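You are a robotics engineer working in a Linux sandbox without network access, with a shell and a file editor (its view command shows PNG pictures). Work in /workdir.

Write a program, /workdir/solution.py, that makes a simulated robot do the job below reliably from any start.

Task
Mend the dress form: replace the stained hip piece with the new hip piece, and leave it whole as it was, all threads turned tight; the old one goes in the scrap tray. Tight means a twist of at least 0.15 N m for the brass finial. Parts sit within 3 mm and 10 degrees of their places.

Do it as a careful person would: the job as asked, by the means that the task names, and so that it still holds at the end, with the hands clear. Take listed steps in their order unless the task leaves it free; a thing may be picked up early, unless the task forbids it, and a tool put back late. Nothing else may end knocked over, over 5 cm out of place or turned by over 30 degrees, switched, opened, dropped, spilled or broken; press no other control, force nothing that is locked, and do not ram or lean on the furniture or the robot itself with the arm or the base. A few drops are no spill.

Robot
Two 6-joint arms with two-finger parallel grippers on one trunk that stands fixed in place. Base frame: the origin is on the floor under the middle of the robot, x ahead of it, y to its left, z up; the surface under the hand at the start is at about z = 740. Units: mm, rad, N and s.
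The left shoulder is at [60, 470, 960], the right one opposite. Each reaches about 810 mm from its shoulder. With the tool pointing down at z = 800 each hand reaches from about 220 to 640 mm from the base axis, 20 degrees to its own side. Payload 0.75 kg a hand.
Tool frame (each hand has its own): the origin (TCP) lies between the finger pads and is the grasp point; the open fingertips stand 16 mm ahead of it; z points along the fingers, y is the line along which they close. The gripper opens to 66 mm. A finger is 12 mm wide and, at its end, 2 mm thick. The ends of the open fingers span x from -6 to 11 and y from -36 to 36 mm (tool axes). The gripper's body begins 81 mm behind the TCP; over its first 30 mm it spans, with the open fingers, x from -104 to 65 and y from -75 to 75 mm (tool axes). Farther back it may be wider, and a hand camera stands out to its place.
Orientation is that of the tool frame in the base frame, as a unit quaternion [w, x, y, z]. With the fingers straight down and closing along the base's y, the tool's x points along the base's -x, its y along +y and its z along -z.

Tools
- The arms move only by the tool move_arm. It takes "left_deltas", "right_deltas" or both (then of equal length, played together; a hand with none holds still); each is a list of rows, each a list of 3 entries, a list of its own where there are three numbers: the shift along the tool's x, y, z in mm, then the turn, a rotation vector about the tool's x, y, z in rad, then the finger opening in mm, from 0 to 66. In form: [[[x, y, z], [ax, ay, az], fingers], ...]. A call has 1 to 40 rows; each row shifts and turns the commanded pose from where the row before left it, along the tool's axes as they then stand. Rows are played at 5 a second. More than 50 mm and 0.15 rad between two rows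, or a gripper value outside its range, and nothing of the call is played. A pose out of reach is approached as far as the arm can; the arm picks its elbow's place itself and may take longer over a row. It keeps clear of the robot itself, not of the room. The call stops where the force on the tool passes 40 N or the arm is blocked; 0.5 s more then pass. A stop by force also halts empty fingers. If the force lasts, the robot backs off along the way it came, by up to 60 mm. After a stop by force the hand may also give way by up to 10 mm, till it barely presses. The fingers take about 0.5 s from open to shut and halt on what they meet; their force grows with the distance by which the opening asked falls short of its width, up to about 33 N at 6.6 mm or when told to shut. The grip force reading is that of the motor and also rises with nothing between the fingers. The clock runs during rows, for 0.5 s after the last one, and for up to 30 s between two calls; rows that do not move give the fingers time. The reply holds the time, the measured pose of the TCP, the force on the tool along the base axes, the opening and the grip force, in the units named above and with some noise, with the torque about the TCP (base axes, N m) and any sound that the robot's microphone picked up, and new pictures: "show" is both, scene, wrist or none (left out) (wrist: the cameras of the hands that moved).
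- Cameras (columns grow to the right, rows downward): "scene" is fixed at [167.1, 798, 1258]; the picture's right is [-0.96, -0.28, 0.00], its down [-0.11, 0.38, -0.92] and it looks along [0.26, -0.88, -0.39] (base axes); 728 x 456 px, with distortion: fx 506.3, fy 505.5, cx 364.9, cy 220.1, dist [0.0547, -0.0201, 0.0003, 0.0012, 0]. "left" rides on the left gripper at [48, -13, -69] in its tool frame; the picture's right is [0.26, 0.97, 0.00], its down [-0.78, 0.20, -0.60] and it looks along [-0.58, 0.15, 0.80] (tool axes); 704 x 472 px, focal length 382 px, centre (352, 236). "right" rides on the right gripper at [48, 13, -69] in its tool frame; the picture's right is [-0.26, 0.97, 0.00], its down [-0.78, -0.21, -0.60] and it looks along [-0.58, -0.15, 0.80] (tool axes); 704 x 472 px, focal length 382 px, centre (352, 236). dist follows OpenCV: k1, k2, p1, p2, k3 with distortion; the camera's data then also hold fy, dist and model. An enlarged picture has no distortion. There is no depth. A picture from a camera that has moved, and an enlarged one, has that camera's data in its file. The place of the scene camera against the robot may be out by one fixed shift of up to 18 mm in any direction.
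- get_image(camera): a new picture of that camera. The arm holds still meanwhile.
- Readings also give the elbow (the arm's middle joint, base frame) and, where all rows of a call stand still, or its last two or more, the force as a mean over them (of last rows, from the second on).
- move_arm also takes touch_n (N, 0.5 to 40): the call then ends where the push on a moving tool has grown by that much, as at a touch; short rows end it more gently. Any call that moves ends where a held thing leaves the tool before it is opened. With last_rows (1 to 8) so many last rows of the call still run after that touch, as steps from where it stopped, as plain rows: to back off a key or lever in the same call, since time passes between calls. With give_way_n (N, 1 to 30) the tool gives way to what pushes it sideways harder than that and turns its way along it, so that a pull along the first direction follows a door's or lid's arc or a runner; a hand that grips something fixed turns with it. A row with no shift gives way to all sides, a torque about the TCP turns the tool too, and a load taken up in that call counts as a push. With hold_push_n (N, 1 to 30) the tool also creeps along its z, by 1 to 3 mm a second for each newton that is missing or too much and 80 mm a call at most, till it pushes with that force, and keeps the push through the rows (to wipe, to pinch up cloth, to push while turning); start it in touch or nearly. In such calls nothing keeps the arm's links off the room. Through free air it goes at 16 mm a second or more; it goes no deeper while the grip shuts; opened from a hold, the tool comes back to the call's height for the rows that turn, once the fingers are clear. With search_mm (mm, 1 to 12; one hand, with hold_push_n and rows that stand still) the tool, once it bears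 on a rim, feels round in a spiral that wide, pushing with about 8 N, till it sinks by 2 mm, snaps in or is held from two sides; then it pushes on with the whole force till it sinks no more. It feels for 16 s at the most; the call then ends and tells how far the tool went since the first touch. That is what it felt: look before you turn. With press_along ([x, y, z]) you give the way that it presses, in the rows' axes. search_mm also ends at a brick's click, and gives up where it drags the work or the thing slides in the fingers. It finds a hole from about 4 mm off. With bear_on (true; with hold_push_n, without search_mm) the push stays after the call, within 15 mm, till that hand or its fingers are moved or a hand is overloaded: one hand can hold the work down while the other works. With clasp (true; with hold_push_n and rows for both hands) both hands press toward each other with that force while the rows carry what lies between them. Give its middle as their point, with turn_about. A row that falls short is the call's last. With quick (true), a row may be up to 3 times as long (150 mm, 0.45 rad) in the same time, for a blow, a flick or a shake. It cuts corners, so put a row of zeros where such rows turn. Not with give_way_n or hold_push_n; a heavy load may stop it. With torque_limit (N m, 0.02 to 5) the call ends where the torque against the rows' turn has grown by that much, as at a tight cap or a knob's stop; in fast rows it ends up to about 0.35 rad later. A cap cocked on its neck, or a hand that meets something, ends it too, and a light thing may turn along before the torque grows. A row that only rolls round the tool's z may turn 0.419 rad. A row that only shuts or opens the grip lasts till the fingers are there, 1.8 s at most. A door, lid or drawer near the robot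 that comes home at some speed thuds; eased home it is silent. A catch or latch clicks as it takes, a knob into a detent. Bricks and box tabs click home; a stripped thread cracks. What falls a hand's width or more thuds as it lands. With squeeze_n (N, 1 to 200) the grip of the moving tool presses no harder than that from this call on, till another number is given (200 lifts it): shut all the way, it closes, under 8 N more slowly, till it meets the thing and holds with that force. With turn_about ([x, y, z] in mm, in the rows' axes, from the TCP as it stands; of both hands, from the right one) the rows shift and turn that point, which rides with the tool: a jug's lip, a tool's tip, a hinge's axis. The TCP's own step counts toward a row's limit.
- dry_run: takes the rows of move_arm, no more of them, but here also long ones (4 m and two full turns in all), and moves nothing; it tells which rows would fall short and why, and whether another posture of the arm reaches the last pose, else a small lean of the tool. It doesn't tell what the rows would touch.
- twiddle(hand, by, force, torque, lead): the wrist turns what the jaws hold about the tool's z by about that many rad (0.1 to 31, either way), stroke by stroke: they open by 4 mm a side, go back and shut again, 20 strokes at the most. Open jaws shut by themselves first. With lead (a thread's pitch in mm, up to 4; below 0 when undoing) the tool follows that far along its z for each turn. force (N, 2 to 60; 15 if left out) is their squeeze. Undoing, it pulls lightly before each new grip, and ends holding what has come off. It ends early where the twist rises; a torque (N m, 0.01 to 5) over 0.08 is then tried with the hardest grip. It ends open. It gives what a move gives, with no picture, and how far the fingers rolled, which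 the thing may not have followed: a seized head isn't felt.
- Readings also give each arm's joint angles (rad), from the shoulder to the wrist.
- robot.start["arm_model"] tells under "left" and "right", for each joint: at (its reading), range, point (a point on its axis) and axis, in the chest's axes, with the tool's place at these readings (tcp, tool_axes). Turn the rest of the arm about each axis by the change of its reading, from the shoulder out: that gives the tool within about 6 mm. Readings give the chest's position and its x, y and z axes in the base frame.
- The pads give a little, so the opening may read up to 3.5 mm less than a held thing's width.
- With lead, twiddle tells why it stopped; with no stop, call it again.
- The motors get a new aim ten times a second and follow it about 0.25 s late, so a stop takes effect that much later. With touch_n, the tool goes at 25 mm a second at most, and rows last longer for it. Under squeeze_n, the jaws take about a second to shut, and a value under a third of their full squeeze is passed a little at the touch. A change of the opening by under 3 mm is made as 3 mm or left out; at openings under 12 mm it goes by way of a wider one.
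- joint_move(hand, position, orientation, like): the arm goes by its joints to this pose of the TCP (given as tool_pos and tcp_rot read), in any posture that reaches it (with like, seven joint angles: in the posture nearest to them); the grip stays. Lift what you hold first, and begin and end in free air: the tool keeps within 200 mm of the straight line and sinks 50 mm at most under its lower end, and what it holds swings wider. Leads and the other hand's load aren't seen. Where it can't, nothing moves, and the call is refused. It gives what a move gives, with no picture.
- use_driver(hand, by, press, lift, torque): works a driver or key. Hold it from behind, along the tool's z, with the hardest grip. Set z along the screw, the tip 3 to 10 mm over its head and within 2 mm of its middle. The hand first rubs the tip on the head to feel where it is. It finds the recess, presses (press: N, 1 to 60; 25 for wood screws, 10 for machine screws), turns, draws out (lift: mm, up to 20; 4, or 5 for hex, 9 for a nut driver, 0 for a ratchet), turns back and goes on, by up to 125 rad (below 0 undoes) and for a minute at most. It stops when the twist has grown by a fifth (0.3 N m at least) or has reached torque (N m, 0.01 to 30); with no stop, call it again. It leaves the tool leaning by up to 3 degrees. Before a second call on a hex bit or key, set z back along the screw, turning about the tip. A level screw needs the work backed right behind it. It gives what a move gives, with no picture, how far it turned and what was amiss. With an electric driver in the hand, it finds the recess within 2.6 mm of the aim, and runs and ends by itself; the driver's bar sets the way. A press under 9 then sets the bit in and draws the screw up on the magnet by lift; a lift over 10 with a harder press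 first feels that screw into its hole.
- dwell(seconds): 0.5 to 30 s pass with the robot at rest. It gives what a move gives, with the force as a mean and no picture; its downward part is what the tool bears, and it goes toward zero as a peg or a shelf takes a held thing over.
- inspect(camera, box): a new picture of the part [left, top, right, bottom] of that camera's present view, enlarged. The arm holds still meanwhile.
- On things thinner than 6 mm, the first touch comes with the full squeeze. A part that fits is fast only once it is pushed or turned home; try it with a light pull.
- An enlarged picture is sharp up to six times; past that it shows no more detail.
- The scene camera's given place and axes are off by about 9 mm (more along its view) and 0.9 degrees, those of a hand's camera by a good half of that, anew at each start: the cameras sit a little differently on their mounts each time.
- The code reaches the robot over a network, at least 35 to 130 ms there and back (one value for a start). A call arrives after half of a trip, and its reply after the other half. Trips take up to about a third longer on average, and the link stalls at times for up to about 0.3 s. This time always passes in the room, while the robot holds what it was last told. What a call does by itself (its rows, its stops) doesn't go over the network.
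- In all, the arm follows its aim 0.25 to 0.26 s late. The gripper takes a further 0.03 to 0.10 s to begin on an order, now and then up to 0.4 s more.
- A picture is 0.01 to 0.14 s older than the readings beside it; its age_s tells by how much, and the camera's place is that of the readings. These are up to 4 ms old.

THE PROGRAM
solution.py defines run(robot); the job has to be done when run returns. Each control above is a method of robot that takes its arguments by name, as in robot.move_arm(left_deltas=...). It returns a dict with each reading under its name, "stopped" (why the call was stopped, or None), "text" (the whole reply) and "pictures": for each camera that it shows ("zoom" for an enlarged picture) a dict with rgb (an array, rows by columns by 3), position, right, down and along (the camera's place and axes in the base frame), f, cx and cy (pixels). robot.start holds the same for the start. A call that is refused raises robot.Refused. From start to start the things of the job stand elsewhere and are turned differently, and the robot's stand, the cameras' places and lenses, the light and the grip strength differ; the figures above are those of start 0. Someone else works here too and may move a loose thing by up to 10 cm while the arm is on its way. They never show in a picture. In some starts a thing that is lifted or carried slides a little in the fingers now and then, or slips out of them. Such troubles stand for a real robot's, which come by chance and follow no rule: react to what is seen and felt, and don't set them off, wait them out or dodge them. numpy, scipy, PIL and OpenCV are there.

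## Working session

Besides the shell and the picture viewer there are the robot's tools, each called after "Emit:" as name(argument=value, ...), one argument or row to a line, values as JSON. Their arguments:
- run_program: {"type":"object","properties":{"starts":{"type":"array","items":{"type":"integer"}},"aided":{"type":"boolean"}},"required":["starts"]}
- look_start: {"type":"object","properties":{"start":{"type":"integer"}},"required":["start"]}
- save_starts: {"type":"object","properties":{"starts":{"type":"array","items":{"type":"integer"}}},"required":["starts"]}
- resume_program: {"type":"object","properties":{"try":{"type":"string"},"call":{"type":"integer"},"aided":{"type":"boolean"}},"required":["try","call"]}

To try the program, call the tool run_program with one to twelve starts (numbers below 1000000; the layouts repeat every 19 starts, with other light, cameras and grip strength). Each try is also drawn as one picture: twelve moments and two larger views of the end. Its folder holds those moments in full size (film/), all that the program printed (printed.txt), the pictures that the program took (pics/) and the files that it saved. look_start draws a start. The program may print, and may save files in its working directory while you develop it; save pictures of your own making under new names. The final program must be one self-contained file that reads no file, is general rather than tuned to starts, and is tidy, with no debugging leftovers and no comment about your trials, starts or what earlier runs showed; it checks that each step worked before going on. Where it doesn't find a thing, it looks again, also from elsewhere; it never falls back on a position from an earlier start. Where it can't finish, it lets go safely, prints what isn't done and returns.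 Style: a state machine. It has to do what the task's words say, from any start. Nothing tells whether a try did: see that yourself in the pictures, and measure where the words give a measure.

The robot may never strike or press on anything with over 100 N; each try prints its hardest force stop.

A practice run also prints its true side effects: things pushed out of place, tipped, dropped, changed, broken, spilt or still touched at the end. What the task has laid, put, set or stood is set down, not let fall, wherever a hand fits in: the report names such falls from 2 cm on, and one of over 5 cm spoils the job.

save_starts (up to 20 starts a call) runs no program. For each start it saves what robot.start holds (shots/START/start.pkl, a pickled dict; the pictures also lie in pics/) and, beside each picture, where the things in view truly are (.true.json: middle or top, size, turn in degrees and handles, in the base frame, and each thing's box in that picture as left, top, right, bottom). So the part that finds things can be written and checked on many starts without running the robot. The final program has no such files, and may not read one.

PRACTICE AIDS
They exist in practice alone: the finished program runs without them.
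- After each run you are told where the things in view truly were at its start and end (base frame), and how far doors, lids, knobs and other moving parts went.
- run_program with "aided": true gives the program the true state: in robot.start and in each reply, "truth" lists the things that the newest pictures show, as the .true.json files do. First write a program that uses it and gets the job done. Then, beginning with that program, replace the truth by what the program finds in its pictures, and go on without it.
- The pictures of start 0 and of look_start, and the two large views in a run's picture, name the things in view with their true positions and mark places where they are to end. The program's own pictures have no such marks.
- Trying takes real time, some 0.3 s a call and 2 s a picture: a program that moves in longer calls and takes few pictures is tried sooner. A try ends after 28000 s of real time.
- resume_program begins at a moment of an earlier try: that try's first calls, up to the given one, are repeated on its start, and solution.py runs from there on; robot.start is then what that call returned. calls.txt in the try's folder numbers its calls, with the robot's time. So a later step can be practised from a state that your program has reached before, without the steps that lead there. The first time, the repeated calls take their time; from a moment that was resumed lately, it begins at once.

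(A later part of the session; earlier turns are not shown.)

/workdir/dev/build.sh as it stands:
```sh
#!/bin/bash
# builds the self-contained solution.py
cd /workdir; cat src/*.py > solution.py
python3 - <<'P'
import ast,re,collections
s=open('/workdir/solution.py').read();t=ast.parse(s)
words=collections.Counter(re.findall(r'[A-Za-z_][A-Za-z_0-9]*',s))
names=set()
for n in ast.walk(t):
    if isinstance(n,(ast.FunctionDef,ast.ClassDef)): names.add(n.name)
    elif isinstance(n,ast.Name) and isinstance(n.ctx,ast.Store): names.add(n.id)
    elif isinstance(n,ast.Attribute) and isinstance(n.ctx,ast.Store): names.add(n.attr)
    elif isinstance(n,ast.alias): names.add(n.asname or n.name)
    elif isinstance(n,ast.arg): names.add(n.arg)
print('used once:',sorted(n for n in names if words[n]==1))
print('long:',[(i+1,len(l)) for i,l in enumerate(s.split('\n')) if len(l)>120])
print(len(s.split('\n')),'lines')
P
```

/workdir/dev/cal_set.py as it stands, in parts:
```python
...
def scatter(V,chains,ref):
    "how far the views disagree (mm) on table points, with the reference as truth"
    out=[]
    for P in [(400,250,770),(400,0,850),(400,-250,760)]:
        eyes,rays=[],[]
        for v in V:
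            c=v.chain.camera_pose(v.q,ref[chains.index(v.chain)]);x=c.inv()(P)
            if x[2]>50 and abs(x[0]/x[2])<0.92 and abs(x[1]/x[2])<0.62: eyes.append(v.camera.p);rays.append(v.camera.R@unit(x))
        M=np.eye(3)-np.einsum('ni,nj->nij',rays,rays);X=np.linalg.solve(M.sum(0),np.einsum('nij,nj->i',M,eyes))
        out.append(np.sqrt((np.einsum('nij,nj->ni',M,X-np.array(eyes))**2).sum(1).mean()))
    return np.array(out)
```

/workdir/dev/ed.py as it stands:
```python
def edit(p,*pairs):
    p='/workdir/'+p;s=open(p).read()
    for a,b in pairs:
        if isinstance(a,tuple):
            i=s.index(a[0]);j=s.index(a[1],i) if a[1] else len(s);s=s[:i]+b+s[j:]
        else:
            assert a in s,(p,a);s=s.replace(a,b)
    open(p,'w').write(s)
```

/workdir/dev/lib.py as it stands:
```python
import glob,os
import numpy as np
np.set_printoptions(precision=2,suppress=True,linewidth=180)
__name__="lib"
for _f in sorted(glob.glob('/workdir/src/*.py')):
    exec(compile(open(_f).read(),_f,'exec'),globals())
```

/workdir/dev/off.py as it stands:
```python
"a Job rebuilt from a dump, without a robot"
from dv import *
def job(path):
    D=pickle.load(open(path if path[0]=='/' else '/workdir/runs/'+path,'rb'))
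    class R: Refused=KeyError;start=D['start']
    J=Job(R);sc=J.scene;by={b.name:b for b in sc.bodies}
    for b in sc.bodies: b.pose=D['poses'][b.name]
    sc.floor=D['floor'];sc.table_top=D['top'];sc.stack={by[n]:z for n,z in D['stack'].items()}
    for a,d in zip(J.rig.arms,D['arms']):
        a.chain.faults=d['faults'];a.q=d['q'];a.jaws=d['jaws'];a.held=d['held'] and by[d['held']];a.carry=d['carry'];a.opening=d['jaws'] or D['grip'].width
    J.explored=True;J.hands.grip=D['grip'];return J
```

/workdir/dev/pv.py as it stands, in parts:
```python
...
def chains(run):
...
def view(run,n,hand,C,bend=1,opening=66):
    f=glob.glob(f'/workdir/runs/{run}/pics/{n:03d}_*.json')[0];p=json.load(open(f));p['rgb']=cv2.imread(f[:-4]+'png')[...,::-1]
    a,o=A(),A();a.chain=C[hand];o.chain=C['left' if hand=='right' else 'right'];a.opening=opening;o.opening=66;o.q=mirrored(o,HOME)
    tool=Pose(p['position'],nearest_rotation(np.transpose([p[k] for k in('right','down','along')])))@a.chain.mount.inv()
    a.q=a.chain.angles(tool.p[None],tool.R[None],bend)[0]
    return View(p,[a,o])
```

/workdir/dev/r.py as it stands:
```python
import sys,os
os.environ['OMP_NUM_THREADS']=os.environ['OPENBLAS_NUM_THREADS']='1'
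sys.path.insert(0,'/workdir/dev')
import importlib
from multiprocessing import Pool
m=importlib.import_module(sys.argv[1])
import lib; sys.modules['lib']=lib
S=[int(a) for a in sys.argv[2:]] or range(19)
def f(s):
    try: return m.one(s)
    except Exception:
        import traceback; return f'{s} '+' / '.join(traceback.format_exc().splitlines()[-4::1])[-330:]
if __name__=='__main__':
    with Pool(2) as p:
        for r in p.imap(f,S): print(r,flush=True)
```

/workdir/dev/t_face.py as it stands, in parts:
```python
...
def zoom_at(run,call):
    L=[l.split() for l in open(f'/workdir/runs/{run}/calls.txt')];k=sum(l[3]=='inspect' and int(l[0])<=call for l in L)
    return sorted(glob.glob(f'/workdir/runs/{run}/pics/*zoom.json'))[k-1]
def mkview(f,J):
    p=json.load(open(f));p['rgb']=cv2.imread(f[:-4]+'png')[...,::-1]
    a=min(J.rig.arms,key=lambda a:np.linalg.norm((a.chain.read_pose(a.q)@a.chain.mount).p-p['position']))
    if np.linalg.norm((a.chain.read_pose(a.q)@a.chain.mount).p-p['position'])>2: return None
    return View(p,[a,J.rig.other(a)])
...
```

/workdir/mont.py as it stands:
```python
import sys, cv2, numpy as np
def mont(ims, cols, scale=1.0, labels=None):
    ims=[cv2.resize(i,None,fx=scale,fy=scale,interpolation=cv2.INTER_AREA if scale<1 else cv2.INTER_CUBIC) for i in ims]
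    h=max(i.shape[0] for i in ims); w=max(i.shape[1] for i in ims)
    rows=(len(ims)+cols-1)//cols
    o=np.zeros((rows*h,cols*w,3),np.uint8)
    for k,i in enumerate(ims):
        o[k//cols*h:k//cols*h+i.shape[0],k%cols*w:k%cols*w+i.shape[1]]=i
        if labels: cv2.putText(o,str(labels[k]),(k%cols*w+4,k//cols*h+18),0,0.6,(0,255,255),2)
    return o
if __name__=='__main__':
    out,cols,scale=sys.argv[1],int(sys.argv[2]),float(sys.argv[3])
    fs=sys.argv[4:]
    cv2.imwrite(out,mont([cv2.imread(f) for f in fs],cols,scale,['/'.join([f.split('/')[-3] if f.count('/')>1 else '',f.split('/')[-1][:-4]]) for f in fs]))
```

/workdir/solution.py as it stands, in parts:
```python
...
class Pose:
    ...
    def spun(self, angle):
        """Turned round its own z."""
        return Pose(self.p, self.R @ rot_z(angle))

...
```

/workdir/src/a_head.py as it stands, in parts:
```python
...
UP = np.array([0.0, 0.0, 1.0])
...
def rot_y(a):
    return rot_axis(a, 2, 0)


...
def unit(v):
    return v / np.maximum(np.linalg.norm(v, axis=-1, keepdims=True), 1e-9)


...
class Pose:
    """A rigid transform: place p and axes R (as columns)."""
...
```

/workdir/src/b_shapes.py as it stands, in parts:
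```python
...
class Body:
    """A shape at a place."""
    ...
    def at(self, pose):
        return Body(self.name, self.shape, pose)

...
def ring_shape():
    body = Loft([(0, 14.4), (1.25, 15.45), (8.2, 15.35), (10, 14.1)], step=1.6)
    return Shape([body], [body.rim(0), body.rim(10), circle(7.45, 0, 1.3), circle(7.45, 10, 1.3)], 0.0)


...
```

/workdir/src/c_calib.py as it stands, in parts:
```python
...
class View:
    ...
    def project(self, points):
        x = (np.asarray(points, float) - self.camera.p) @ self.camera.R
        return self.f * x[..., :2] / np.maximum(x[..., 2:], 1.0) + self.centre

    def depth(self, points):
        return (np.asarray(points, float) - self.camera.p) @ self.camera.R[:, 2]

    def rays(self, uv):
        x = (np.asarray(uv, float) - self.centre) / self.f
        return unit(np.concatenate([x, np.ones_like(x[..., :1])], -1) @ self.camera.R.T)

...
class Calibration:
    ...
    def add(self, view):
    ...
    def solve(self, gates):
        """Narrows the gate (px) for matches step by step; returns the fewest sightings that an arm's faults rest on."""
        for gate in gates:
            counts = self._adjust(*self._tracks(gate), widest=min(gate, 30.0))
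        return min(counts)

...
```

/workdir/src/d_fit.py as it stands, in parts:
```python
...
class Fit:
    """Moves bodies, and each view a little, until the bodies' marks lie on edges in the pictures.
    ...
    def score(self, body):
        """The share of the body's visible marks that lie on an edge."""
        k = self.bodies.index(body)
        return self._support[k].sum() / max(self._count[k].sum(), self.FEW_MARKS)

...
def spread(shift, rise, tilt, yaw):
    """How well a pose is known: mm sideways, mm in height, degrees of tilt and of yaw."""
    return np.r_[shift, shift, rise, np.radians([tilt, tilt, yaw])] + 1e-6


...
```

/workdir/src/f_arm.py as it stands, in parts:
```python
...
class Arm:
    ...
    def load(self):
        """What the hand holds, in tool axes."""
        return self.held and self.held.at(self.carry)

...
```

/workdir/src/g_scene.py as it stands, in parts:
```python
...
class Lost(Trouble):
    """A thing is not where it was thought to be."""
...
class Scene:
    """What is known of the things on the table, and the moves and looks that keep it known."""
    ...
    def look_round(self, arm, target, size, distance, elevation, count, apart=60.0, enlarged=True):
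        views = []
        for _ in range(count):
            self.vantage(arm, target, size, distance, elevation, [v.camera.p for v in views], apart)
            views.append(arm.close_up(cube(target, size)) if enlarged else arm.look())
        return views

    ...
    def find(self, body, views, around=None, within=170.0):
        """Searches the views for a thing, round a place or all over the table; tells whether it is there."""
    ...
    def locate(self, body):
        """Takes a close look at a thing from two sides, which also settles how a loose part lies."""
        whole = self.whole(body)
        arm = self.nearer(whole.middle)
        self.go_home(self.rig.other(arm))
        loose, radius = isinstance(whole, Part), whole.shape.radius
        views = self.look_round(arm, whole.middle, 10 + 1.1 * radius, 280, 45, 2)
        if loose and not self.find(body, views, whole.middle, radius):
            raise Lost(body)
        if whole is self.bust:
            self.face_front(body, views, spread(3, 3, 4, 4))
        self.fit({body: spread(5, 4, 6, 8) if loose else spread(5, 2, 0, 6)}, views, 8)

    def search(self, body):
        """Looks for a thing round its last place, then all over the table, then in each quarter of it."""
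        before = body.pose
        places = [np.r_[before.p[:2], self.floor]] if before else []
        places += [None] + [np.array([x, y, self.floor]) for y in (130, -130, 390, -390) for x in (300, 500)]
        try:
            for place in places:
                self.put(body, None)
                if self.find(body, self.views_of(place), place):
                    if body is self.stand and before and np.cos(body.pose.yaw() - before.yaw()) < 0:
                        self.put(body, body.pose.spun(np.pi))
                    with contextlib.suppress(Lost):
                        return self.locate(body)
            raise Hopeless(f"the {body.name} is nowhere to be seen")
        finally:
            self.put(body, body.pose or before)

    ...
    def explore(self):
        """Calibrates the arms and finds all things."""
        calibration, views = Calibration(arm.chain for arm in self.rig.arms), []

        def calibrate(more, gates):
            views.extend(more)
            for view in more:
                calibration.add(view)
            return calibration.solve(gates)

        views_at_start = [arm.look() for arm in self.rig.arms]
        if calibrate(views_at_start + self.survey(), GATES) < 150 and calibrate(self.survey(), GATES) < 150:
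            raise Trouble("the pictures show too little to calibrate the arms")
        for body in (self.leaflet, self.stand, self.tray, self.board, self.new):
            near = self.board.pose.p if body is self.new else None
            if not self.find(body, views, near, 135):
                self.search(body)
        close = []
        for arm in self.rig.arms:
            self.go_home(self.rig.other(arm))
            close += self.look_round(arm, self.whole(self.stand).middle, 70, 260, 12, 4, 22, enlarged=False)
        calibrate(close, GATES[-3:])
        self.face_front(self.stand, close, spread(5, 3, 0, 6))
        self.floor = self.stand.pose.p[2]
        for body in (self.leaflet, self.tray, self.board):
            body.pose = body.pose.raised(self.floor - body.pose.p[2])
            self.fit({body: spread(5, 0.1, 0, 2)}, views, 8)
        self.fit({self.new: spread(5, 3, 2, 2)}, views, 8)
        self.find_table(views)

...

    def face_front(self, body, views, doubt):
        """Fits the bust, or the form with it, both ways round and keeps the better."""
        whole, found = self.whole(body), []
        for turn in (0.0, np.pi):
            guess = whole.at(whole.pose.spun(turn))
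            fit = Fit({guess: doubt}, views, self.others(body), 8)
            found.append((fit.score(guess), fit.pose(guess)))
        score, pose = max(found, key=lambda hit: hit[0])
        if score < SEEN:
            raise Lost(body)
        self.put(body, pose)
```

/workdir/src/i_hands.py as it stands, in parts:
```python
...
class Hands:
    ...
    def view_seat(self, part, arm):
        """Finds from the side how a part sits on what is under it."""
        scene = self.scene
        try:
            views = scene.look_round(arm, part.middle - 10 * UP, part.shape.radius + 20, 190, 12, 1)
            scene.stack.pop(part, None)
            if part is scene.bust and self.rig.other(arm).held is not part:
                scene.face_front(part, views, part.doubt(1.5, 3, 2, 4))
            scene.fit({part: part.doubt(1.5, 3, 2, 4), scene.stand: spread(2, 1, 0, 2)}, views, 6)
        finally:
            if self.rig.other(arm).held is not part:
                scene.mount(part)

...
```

```bash
cd /workdir/dev && cat > t_ring.py <<'P'
"ring: profile from the side views of past runs, and how well up and down can be told"
from t_face import *
R=[os.path.basename(d) for d in sorted(glob.glob('/workdir/runs/03[346]_start*'))]
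def views(run):
    prev=None;out=[]
    for f in sorted(glob.glob(f'/workdir/runs/{run}/s[0-9]*.pkl'),key=lambda f:int(os.path.basename(f)[1:-4])):
        call=int(os.path.basename(f)[1:-4]);J=job(f);sc=J.scene;b=sc.ring;D=pickle.load(open(f,'rb'))
        now=(b in sc.stack,any(a.held is b for a in J.rig.arms))
        if prev and now!=prev and (now[0] or now[1] or prev[1]):
            v=mkview(zoom_at(run,call),J)
            if v is not None:
                sc.stack.pop(b,None);out.append(('seat' if now[0] else 'hand' if now[1] else 'table',v,b.pose,sc.others(b),D['T'].get('oak neck ring',{}).get('tilt')))
        prev=now
    return out
FLIP=Pose([0,0,10],rot_y(np.pi))
def one(i):
    o=R[i];sh=ring_shape()
    for kind,v,pose,others,tilt in views(R[i]):
        S=[]
        for p in (pose,pose@FLIP):
            g=Body('r',sh,p);S.append(Fit({g:spread(1.5,1.5,2,0.1)},[v],others,2).score(g))
        o+=f' | {kind} t{tilt} {S[0]:.2f} {S[0]-S[1]:+.2f}'
    return o
if __name__=='__main__':
    from mont import mont
    ims=[]
    for r in R[-10:]:
        for kind,v,pose,others,tilt in views(r):
            if kind=='seat':
                c=v.project(pose([0,0,5]));up=unit(v.project(pose([0,0,15]))-c);s=v.f/v.depth(pose.p)/12
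                M=np.array([[-up[1]*s,-up[0]*s,0],[up[0]*s,-up[1]*s,0]]);M[:,2]=c-M[:,:2]@[230,130]
                ims.append(cv2.warpAffine(v.image.rgb[...,::-1],M,(460,260),flags=cv2.WARP_INVERSE_MAP|cv2.INTER_CUBIC))
    cv2.imwrite('/workdir/v/a.jpg',mont(ims,3))
P
python3 r.py t_ring $(seq 0 25) | cut -c1-160; PYTHONPATH=/workdir python3 t_ring.py
```

```text
033_start12 | hand t0 0.63 +0.20 | table t0 0.72 +0.19 | hand t1 0.72 +0.28 | seat t0 0.70 +0.09
033_start17
033_start2 | hand t1 0.66 +0.22 | table t0 0.67 +0.19 | hand t0 0.64 +0.21 | seat t0 0.72 +0.11
033_start3 | hand t0 0.71 +0.23 | table t0 0.68 +0.15 | hand t1 0.72 +0.22 | seat t0 0.71 +0.09
033_start4 | hand t0 0.63 +0.21 | table t0 0.72 +0.19 | hand t1 0.68 +0.25 | seat t0 0.73 +0.10
033_start6 | hand t0 0.64 +0.21 | table t0 0.75 +0.20 | hand t0 0.72 +0.28
033_start7 | hand t0 0.74 +0.21 | table t0 0.71 +0.20 | hand t0 0.68 +0.20 | seat t0 0.68 +0.07
033_start8 | hand t4 0.73 +0.27 | table t0 0.70 +0.18 | hand t0 0.72 +0.23 | seat t0 0.77 +0.12
034_start10 | hand t0 0.71 +0.21 | table t0 0.64 +0.14
034_start11 | hand t1 0.63 +0.19 | table t0 0.67 +0.17
034_start13 | hand t0 0.77 +0.22 | table t0 0.71 +0.20
034_start14 | hand t0 0.67 +0.22 | table t0 0.66 +0.23 | hand t0 0.72 +0.24 | seat t0 0.77 +0.12
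034_start15 | hand t0 0.76 +0.24 | table t0 0.69 +0.13
034_start16 | hand t0 0.70 +0.24 | table t0 0.60 +0.18
034_start17 | hand t1 0.70 +0.24 | table t0 0.74 +0.22 | hand t0 0.72 +0.29 | seat t0 0.74 +0.11
034_start18 | hand t0 0.69 +0.25 | table t0 0.70 +0.22 | hand t0 0.70 +0.24 | table t0 0.66 +0.15 | hand t1 0.65 +0.25 | seat t0 0.70 +0.09
036_start0 | hand t0 0.64 +0.25 | table t0 0.60 +0.17 | hand t0 0.61 +0.23 | seat t0 0.73 +0.10
036_start1 | hand t0 0.72 +0.19 | table t0 0.65 +0.16
036_start11 | hand t0 0.62 +0.17 | table t180 0.46 -0.21
036_start13 | hand t0 0.78 +0.22 | table t0 0.71 +0.19
036_start2 | hand t0 0.65 +0.23 | table t0 0.66 +0.22 | hand t0 0.63 +0.19 | table t0 0.63 +0.17 | hand t0 0.65 +0.20 | seat t0 0.71 +0.10
036_start3 | hand t0 0.71 +0.27 | table t0 0.73 +0.19 | hand t0 0.63 +0.24 | seat t0 0.69 +0.08
036_start4 | hand t0 0.64 +0.20 | table t0 0.15 -0.02 | hand t0 0.68 +0.25 | seat t0 0.76 +0.12
036_start5 | hand t0 0.64 +0.20 | table t0 0.69 +0.19 | hand t0 0.68 +0.25 | seat t0 0.74 +0.11
036_start6 | hand t0 0.64 +0.22 | table t0 0.79 +0.22 | hand t0 0.73 +0.29
036_start9 | hand t0 0.65 +0.23 | table t0 0.70 +0.21 | hand t0 0.63 +0.24 | seat t0 0.74 +0.11Traceback (most recent call last):
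  File "/workdir/dev/t_ring.py", line 2, in <module>
    from t_face import *
  File "/workdir/dev/t_face.py", line 2, in <module>
    from pv import *
  File "/workdir/dev/pv.py", line 2, in <module>
    from cal_set import *
  File "/workdir/dev/cal_set.py", line 2, in <module>
    from dv import *
  File "/workdir/dev/dv.py", line 3, in <module>
    from lib import *
  File "/workdir/dev/lib.py", line 6, in <module>
    exec(compile(open(_f).read(),_f,'exec'),globals())
    ~~~~^^^^^^^^^^^^^^^^^^^^^^^^^^^^^^^^^^^^^^^^^^^^^^
  File "/workdir/src/a_head.py", line 17, in <module>
    import cv2
ModuleNotFoundError: No module named 'cv2'
```

View /workdir/v/a.jpg

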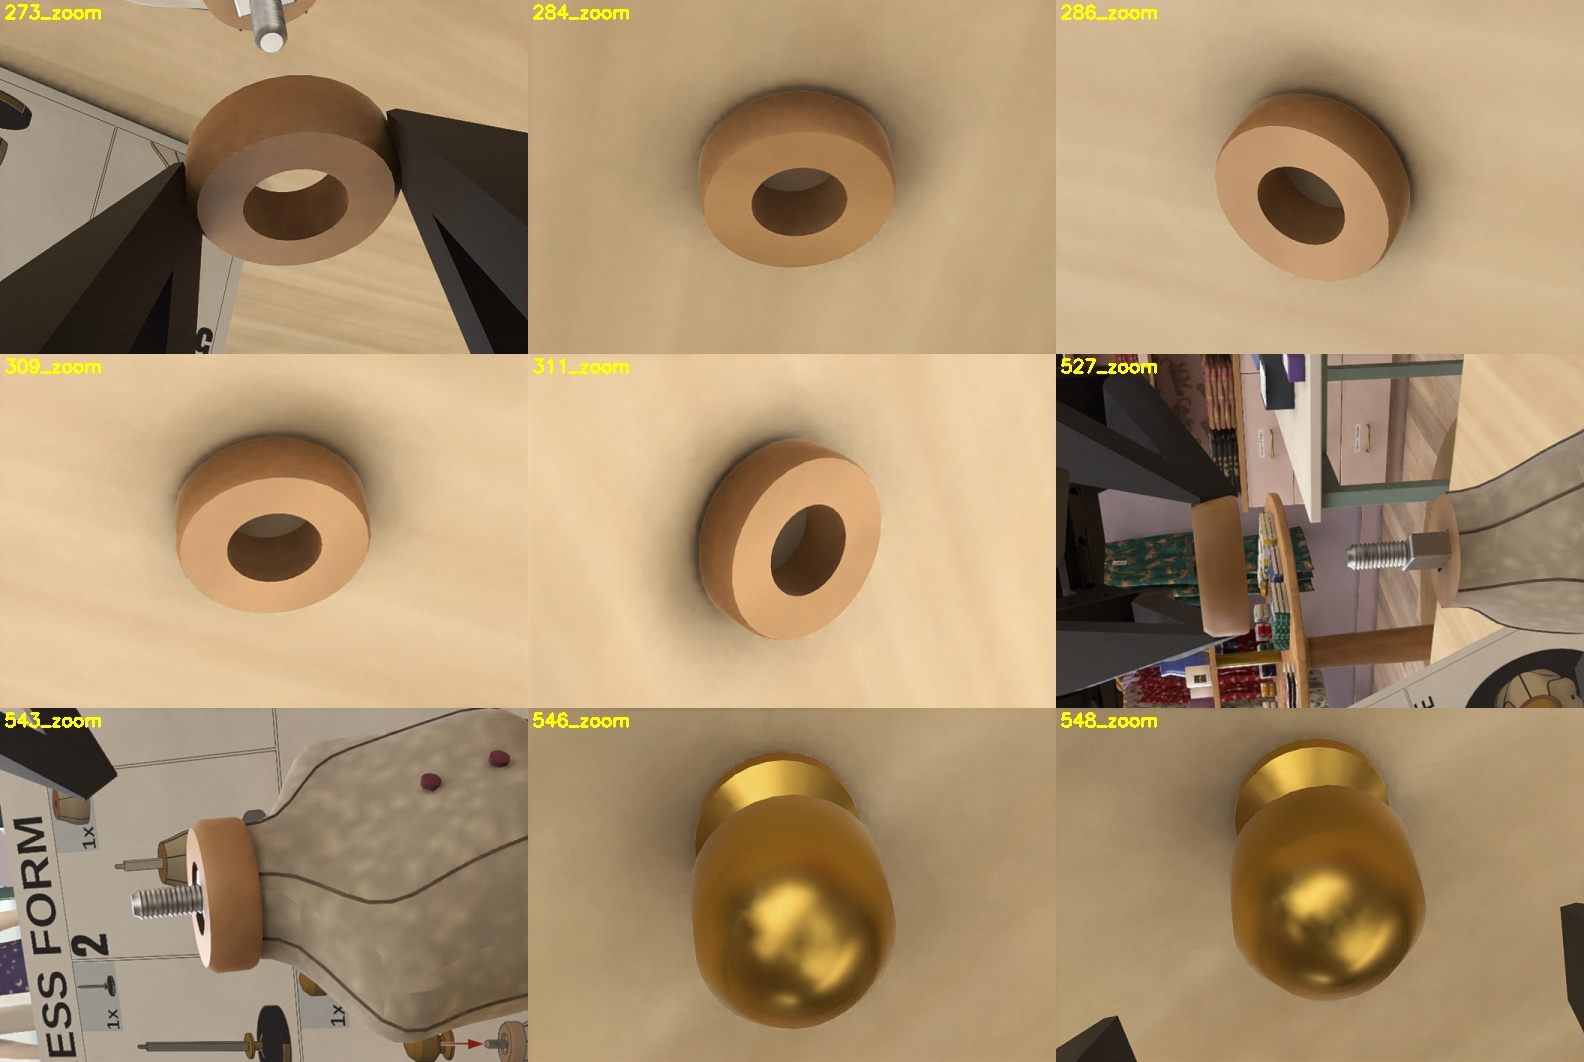

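```bash
cd /workdir/dev && cat > /tmp/t2.py <<'P'
import sys; sys.path.insert(0,'/workdir/dev')
from pv import *
run='037_start37';C=chains(run)
class Rg: arms=[]
sc=Scene(Rg);sc.floor=740;sc.stack={};b=sc.ring;sh=b.shape
FLIP=Pose([0,0,10],rot_y(np.pi))
def tri(V):
    eyes=np.array([v.camera.p for v in V]);rays=np.array([v.rays(v.size/2) for v in V]);M=np.eye(3)-np.einsum('ni,nj->nij',rays,rays)
    return np.linalg.solve(M.sum(0),np.einsum('nij,nj->i',M,eyes))
for pair in ((284,286),(309,311),(509,511)):
    V=[view(run,n,'right',C) for n in pair];X=tri(V);print(pair,'centre',X)
    sc.floor=740 if pair[0]>500 else X[2]-5
    for name,p in (('up',Pose(X-5*UP)),('down',Pose(X-5*UP)@FLIP)):
        g=Body('r',sh,p);f=Fit({g:spread(5,4,6,8)},V,[],6);print('  ',name,round(f.score(g),2),f.pose(g)(sh.middle),f.pose(g).tilt().round(0))
        g=g.at(f.pose(g));f=Fit({g:spread(5,4,6,8)},V,[],8);print('      refit reach 8',round(f.score(g),2),f.pose(g)(sh.middle),f.pose(g).tilt().round(0))
    b.pose=None;ok=sc.find(b,V,X,sh.radius);print('   find',ok,ok and (b.middle,b.pose.tilt()))
for n,h in ((543,'left'),):
  for bend in (1,-1):
    v=view(run,n,h,C,bend)
    for name,fl in (('up',Pose()),('down',FLIP)):
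        best=(0,)
        for d in itertools.product((-6,0,6),repeat=3):
            g=Body('r',sh,Pose(np.add([502,-96,938],d))@fl);f=Fit({g:spread(3,3,2,0.1)},[v],[],4);best=max(best,(round(f.score(g),2),f.pose(g)(sh.middle).round(0).tolist()))
        print(n,bend,name,best)
P
python3 /tmp/t2.py
```

```text
1750
(284, 286) centre [ 545.12 -309.34  744.69]
   up 0.4 [ 545.44 -309.96  746.78] 3.0
      refit reach 8 0.4 [ 545.42 -309.94  746.83] 3.0
   down 0.34 [ 545.29 -310.01  746.67] 177.0
      refit reach 8 0.09 [ 545.31 -310.19  746.93] 177.0
   find True (array([ 545.2 , -310.15,  747.08]), np.float64(176.45847688659336))
(309, 311) centre [ 559.11 -303.    731.53]
   up 0.12 [ 558.02 -303.18  732.49] 7.0
      refit reach 8 0.03 [ 557.91 -303.42  732.55] 8.0
   down 0.15 [ 557.32 -303.47  732.72] 175.0
      refit reach 8 0.23 [ 557.51 -303.16  733.06] 173.0
   find False False
(509, 511) centre [ 556.17 -366.01  746.89]
   up 0.1 [ 556.55 -364.05  744.81] 2.0
      refit reach 8 0.12 [ 556.9  -363.82  744.23] 4.0
   down 0.07 [ 554.68 -366.08  746.39] 171.0
      refit reach 8 0.11 [ 553.35 -367.7   748.14] 160.0
   find False False
543 1 up (np.float64(0.71), [503.0, -99.0, 939.0])
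543 1 down (np.float64(0.62), [498.0, -99.0, 940.0])
543 -1 up (np.float64(0.71), [506.0, -92.0, 944.0])
543 -1 down (np.float64(0.61), [503.0, -92.0, 945.0])
```

```bash
cd /workdir && rng(){ ls runs/037_start$1/pics/*.png | awk -F/ -v a=$2 -v b=$3 '{split($NF,x,"_"); if(x[1]+0>=a && x[1]+0<=b) print}'; }; python3 mont.py v/b.jpg 6 0.36 $(rng 37 340 378) $(rng 34 392 446)
```

```text
(no output)
```

View /workdir/v/b.jpg

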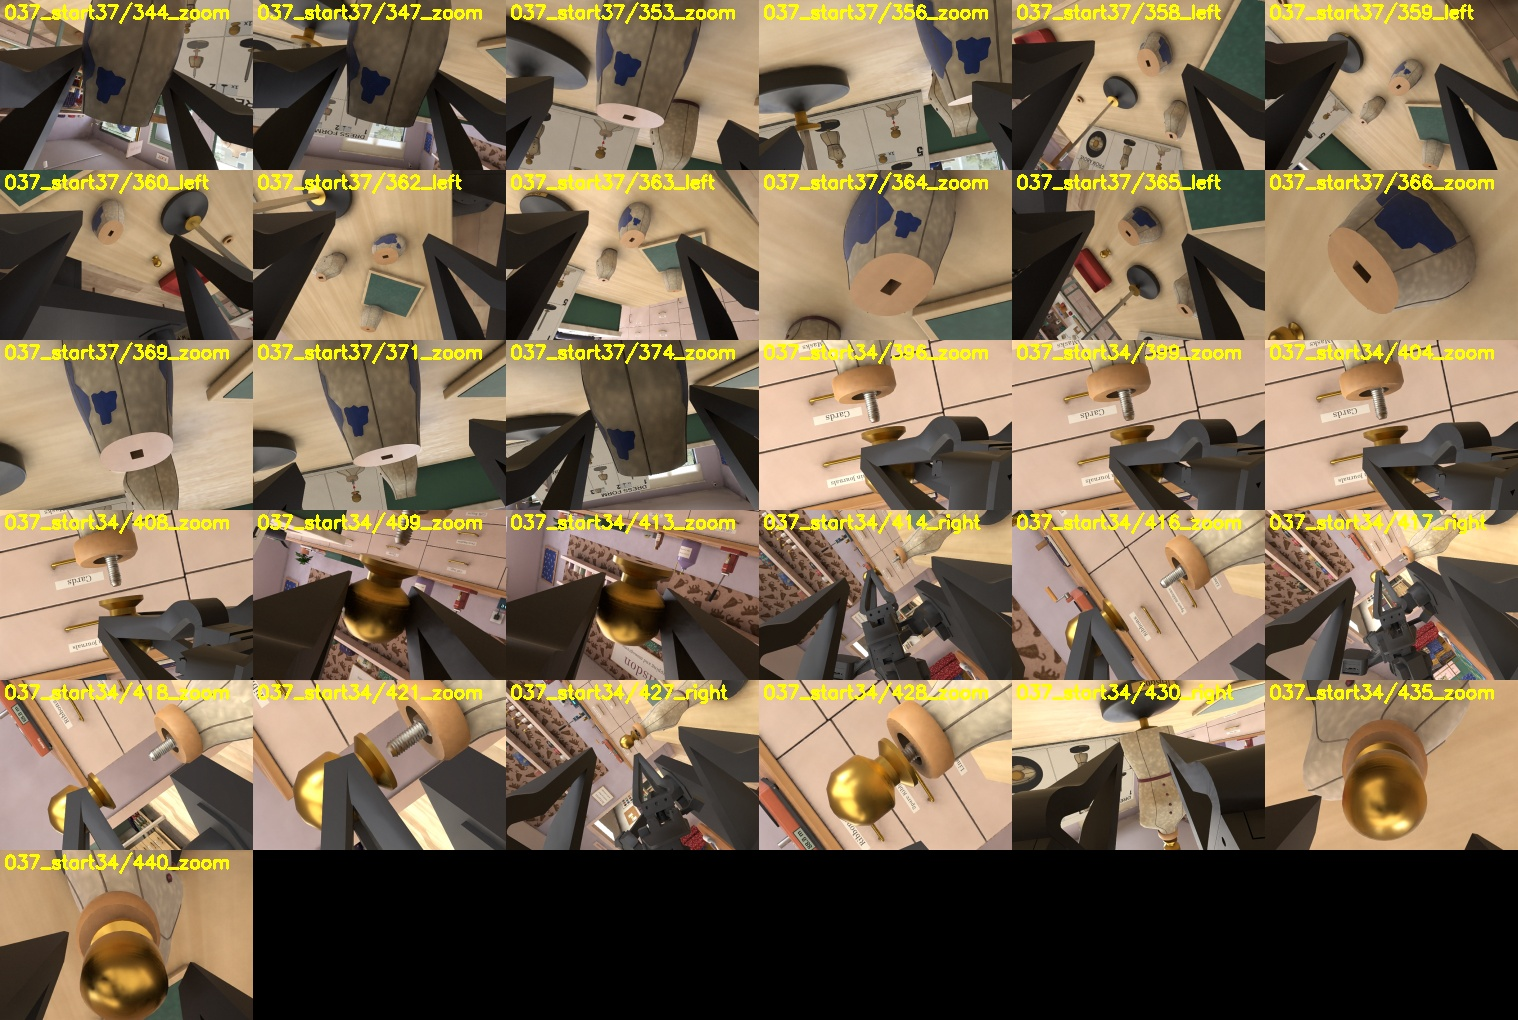

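```bash
cd /workdir/dev && cat > /tmp/t3.py <<'P'
import sys; sys.path.insert(0,'/workdir/dev')
from pv import *
run='037_start37';C=chains(run)
class Rg: arms=[]
sc=Scene(Rg);sc.floor=741;sc.stack={};b=sc.ring;sh=b.shape
FLIP=Pose([0,0,10],rot_y(np.pi))
def tri(V):
    eyes=np.array([v.camera.p for v in V]);rays=np.array([v.rays(v.size/2) for v in V]);M=np.eye(3)-np.einsum('ni,nj->nij',rays,rays)
    X=np.linalg.solve(M.sum(0),np.einsum('nij,nj->i',M,eyes));return X,np.abs(np.einsum('nij,nj->ni',M,X-eyes)).max()
for pair in ((284,286),(309,311),(509,511)):
    opts=[[view(run,n,'right',C,k) for n,k in zip(pair,ks)] for ks in itertools.product((1,-1),repeat=2)]
    V=min(opts,key=lambda V:tri(V)[1]+abs(tri(V)[0][2]-747));X=tri(V)[0];print(pair,'centre',tri(V))
    b.pose=None;ok=sc.find(b,V,X,sh.radius);print('   find',ok,ok and (b.middle,b.pose.tilt().round()))
    if not ok: continue
    for reach in (8,6,4,3,2):
      for vs in (1,3):
        o=f'  reach {reach} vs {vs}:'
        for p in (b.pose,b.pose@FLIP):
            g=Body('r',sh,p);o+=f' both {Fit({g:spread(3,3,4,4)},V,[],reach,vs).score(g):.2f} single '+' '.join(f'{Fit({g:spread(3,3,4,4)},[v],[],reach,vs).score(g):.2f}' for v in V)+' |'
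        print(o)
P
python3 /tmp/t3.py
```

```text
(284, 286) centre (array([ 545.12, -309.34,  744.69]), np.float64(0.5827654482768772))
   find True (array([ 545.3 , -310.16,  746.95]), np.float64(177.0))
  reach 8 vs 1: both 0.52 single 0.58 0.66 | both 0.40 single 0.42 0.46 |
  reach 8 vs 3: both 0.54 single 0.58 0.66 | both 0.35 single 0.42 0.48 |
  reach 6 vs 1: both 0.52 single 0.58 0.66 | both 0.40 single 0.42 0.47 |
  reach 6 vs 3: both 0.45 single 0.58 0.66 | both 0.38 single 0.42 0.48 |
  reach 4 vs 1: both 0.50 single 0.58 0.66 | both 0.38 single 0.41 0.46 |
  reach 4 vs 3: both 0.50 single 0.58 0.66 | both 0.37 single 0.42 0.48 |
  reach 3 vs 1: both 0.52 single 0.58 0.66 | both 0.40 single 0.42 0.45 |
  reach 3 vs 3: both 0.45 single 0.58 0.66 | both 0.39 single 0.42 0.48 |
  reach 2 vs 1: both 0.47 single 0.60 0.68 | both 0.39 single 0.44 0.48 |
  reach 2 vs 3: both 0.56 single 0.59 0.67 | both 0.38 single 0.44 0.50 |
(309, 311) centre (array([ 546.91, -310.06,  745.53]), np.float64(0.6267789274522997))
   find True (array([ 544.82, -309.77,  747.02]), np.float64(177.0))
  reach 8 vs 1: both 0.51 single 0.60 0.65 | both 0.40 single 0.47 0.49 |
  reach 8 vs 3: both 0.58 single 0.60 0.65 | both 0.47 single 0.47 0.49 |
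  reach 6 vs 1: both 0.53 single 0.60 0.65 | both 0.40 single 0.47 0.49 |
  reach 6 vs 3: both 0.58 single 0.60 0.65 | both 0.47 single 0.47 0.49 |
  reach 4 vs 1: both 0.50 single 0.60 0.64 | both 0.40 single 0.47 0.48 |
  reach 4 vs 3: both 0.58 single 0.60 0.64 | both 0.46 single 0.47 0.49 |
  reach 3 vs 1: both 0.51 single 0.60 0.64 | both 0.40 single 0.47 0.49 |
  reach 3 vs 3: both 0.58 single 0.60 0.65 | both 0.48 single 0.47 0.49 |
  reach 2 vs 1: both 0.56 single 0.62 0.66 | both 0.42 single 0.50 0.51 |
  reach 2 vs 3: both 0.60 single 0.62 0.66 | both 0.47 single 0.50 0.52 |
(509, 511) centre (array([ 556.17, -366.01,  746.89]), np.float64(4.3214695191174854))
   find True (array([ 554.91, -361.43,  758.68]), np.float64(89.0))
  reach 8 vs 1: both 0.33 single 0.64 0.03 | both 0.22 single 0.42 0.03 |
  reach 8 vs 3: both 0.33 single 0.64 0.03 | both 0.22 single 0.42 0.03 |
  reach 6 vs 1: both 0.35 single 0.64 0.03 | both 0.22 single 0.43 0.03 |
  reach 6 vs 3: both 0.34 single 0.64 0.03 | both 0.23 single 0.44 0.03 |
  reach 4 vs 1: both 0.33 single 0.64 0.03 | both 0.22 single 0.41 0.03 |
  reach 4 vs 3: both 0.34 single 0.64 0.03 | both 0.22 single 0.41 0.03 |
  reach 3 vs 1: both 0.34 single 0.64 0.03 | both 0.22 single 0.42 0.03 |
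  reach 3 vs 3: both 0.34 single 0.64 0.03 | both 0.23 single 0.42 0.03 |
  reach 2 vs 1: both 0.35 single 0.67 0.03 | both 0.23 single 0.44 0.04 |
  reach 2 vs 3: both 0.35 single 0.67 0.03 | both 0.23 single 0.44 0.04 |
```

```bash
cd /workdir/dev && python3 - <<'P'
from ed import edit
edit('src/g_scene.py',
(('        loose, radius = isinstance(whole, Part)','    def search(self, body)'),'''        views = self.look_round(arm, whole.middle, 10 + 1.1 * whole.shape.radius, 280, 45, 2)
        if not isinstance(whole, Part):
            self.fit({body: spread(5, 2, 0, 6)}, views, 8)
        elif not self.find(body, views, whole.middle, whole.shape.radius):
            raise Lost(body)
        elif body in (self.bust, self.ring):
            self.tell_sides(body, views, spread(3, 3, 4, 4))

'''),
('self.face_front(self.stand','self.tell_sides(self.stand'),
(('    def face_front(self','        score, pose = max(found'),'''    def tell_sides(self, body, views, doubt):
        """The bust and the form look much the same from behind, the ring from below: keeps the better of both fits."""
        whole, found = self.whole(body), []
        over = Pose(whole.shape.height * UP, rot_y(np.pi)) if whole is self.ring else Pose().spun(np.pi)
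        for guess in (whole.at(whole.pose), whole.at(whole.pose @ over)):
            fit = Fit({guess: doubt}, views, self.others(body), min(whole.shape.radius / 5, 8))
            found.append((fit.score(guess), fit.pose(guess)))
'''))
edit('src/i_hands.py',('scene.face_front(','scene.tell_sides('))
P
cat > /tmp/t4.py <<'P'
import sys; sys.path.insert(0,'/workdir/dev')
from pv import *
run='037_start37';C=chains(run)
class Rg: arms=[]
sc=Scene(Rg);sc.floor=741;sc.stack={};b=sc.ring;sh=b.shape
print([round(p.shape.radius,1) for p in (sc.ring,sc.bust)])
for pair,ks in (((284,286),(1,1)),((309,311),(1,-1)),((309,311),(-1,1))):
    V=[view(run,n,'right',C,k) for n,k in zip(pair,ks)]
    for start in (Pose([545,-310,742]),Pose([545,-310,752],rot_y(np.pi)),Pose([547,-308,741])):
        b.pose=start
        if sc.find(b,V,b.middle,sh.radius):
            t=b.pose.tilt();sc.tell_sides(b,V,spread(3,3,4,4));print(pair,ks,round(t),'->',b.middle,round(b.pose.tilt()))
P
python3 /tmp/t4.py; cd ..; dev/build.sh; diff snap/solution_037.py solution.py
```

```text
[np.float64(15.9), np.float64(52.3)]
(284, 286) (1, 1) 178 -> [ 545.04 -310.15  747.47] 177
(284, 286) (1, 1) 178 -> [ 545.04 -310.15  747.47] 177
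(284, 286) (1, 1) 178 -> [ 545.04 -310.15  747.47] 177
(309, 311) (1, -1) 177 -> [ 545.13 -309.87  746.55] 178
(309, 311) (1, -1) 177 -> [ 545.13 -309.87  746.55] 178
(309, 311) (1, -1) 177 -> [ 545.13 -309.87  746.55] 178
(309, 311) (-1, 1) 178 -> [ 547.07 -287.6   751.13] 178
used once: ['__call__', '__enter__', '__exit__', '__lt__', '__matmul__', 'decide', 'recover']
long: []
2485 lines
1588,1590c1588,1591
<         loose, radius = isinstance(whole, Part), whole.shape.radius
<         views = self.look_round(arm, whole.middle, 10 + 1.1 * radius, 280, 45, 2)
<         if loose and not self.find(body, views, whole.middle, radius):
---
>         views = self.look_round(arm, whole.middle, 10 + 1.1 * whole.shape.radius, 280, 45, 2)
>         if not isinstance(whole, Part):
>             self.fit({body: spread(5, 2, 0, 6)}, views, 8)
>         elif not self.find(body, views, whole.middle, whole.shape.radius):
1592,1594c1593,1594
<         if whole is self.bust:
<             self.face_front(body, views, spread(3, 3, 4, 4))
<         self.fit({body: spread(5, 4, 6, 8) if loose else spread(5, 2, 0, 6)}, views, 8)
---
>         elif body in (self.bust, self.ring):
>             self.tell_sides(body, views, spread(3, 3, 4, 4))
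1643c1643
<         self.face_front(self.stand, close, spread(5, 3, 0, 6))
---
>         self.tell_sides(self.stand, close, spread(5, 3, 0, 6))
1664,1665c1664,1665
<     def face_front(self, body, views, doubt):
<         """Fits the bust, or the form with it, both ways round and keeps the better."""
---
>     def tell_sides(self, body, views, doubt):
>         """The bust and the form look much the same from behind, the ring from below: keeps the better of both fits."""
1667,1669c1667,1669
<         for turn in (0.0, np.pi):
<             guess = whole.at(whole.pose.spun(turn))
<             fit = Fit({guess: doubt}, views, self.others(body), 8)
---
>         over = Pose(whole.shape.height * UP, rot_y(np.pi)) if whole is self.ring else Pose().spun(np.pi)
>         for guess in (whole.at(whole.pose), whole.at(whole.pose @ over)):
>             fit = Fit({guess: doubt}, views, self.others(body), min(whole.shape.radius / 5, 8))
2077c2077
<                 scene.face_front(part, views, part.doubt(1.5, 3, 2, 4))
---
>                 scene.tell_sides(part, views, part.doubt(1.5, 3, 2, 4))
```

```bash
cd /workdir && mkdir -p snap/src_11 && cp src/*.py snap/src_11/ && cp solution.py snap/solution_038.py; pgrep -fa "r.py|t[0-9].py" ; free -m | head -2
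```

```text
               total        used        free      shared  buff/cache   available
Mem:            3984         390        3349          13         500        3594
```

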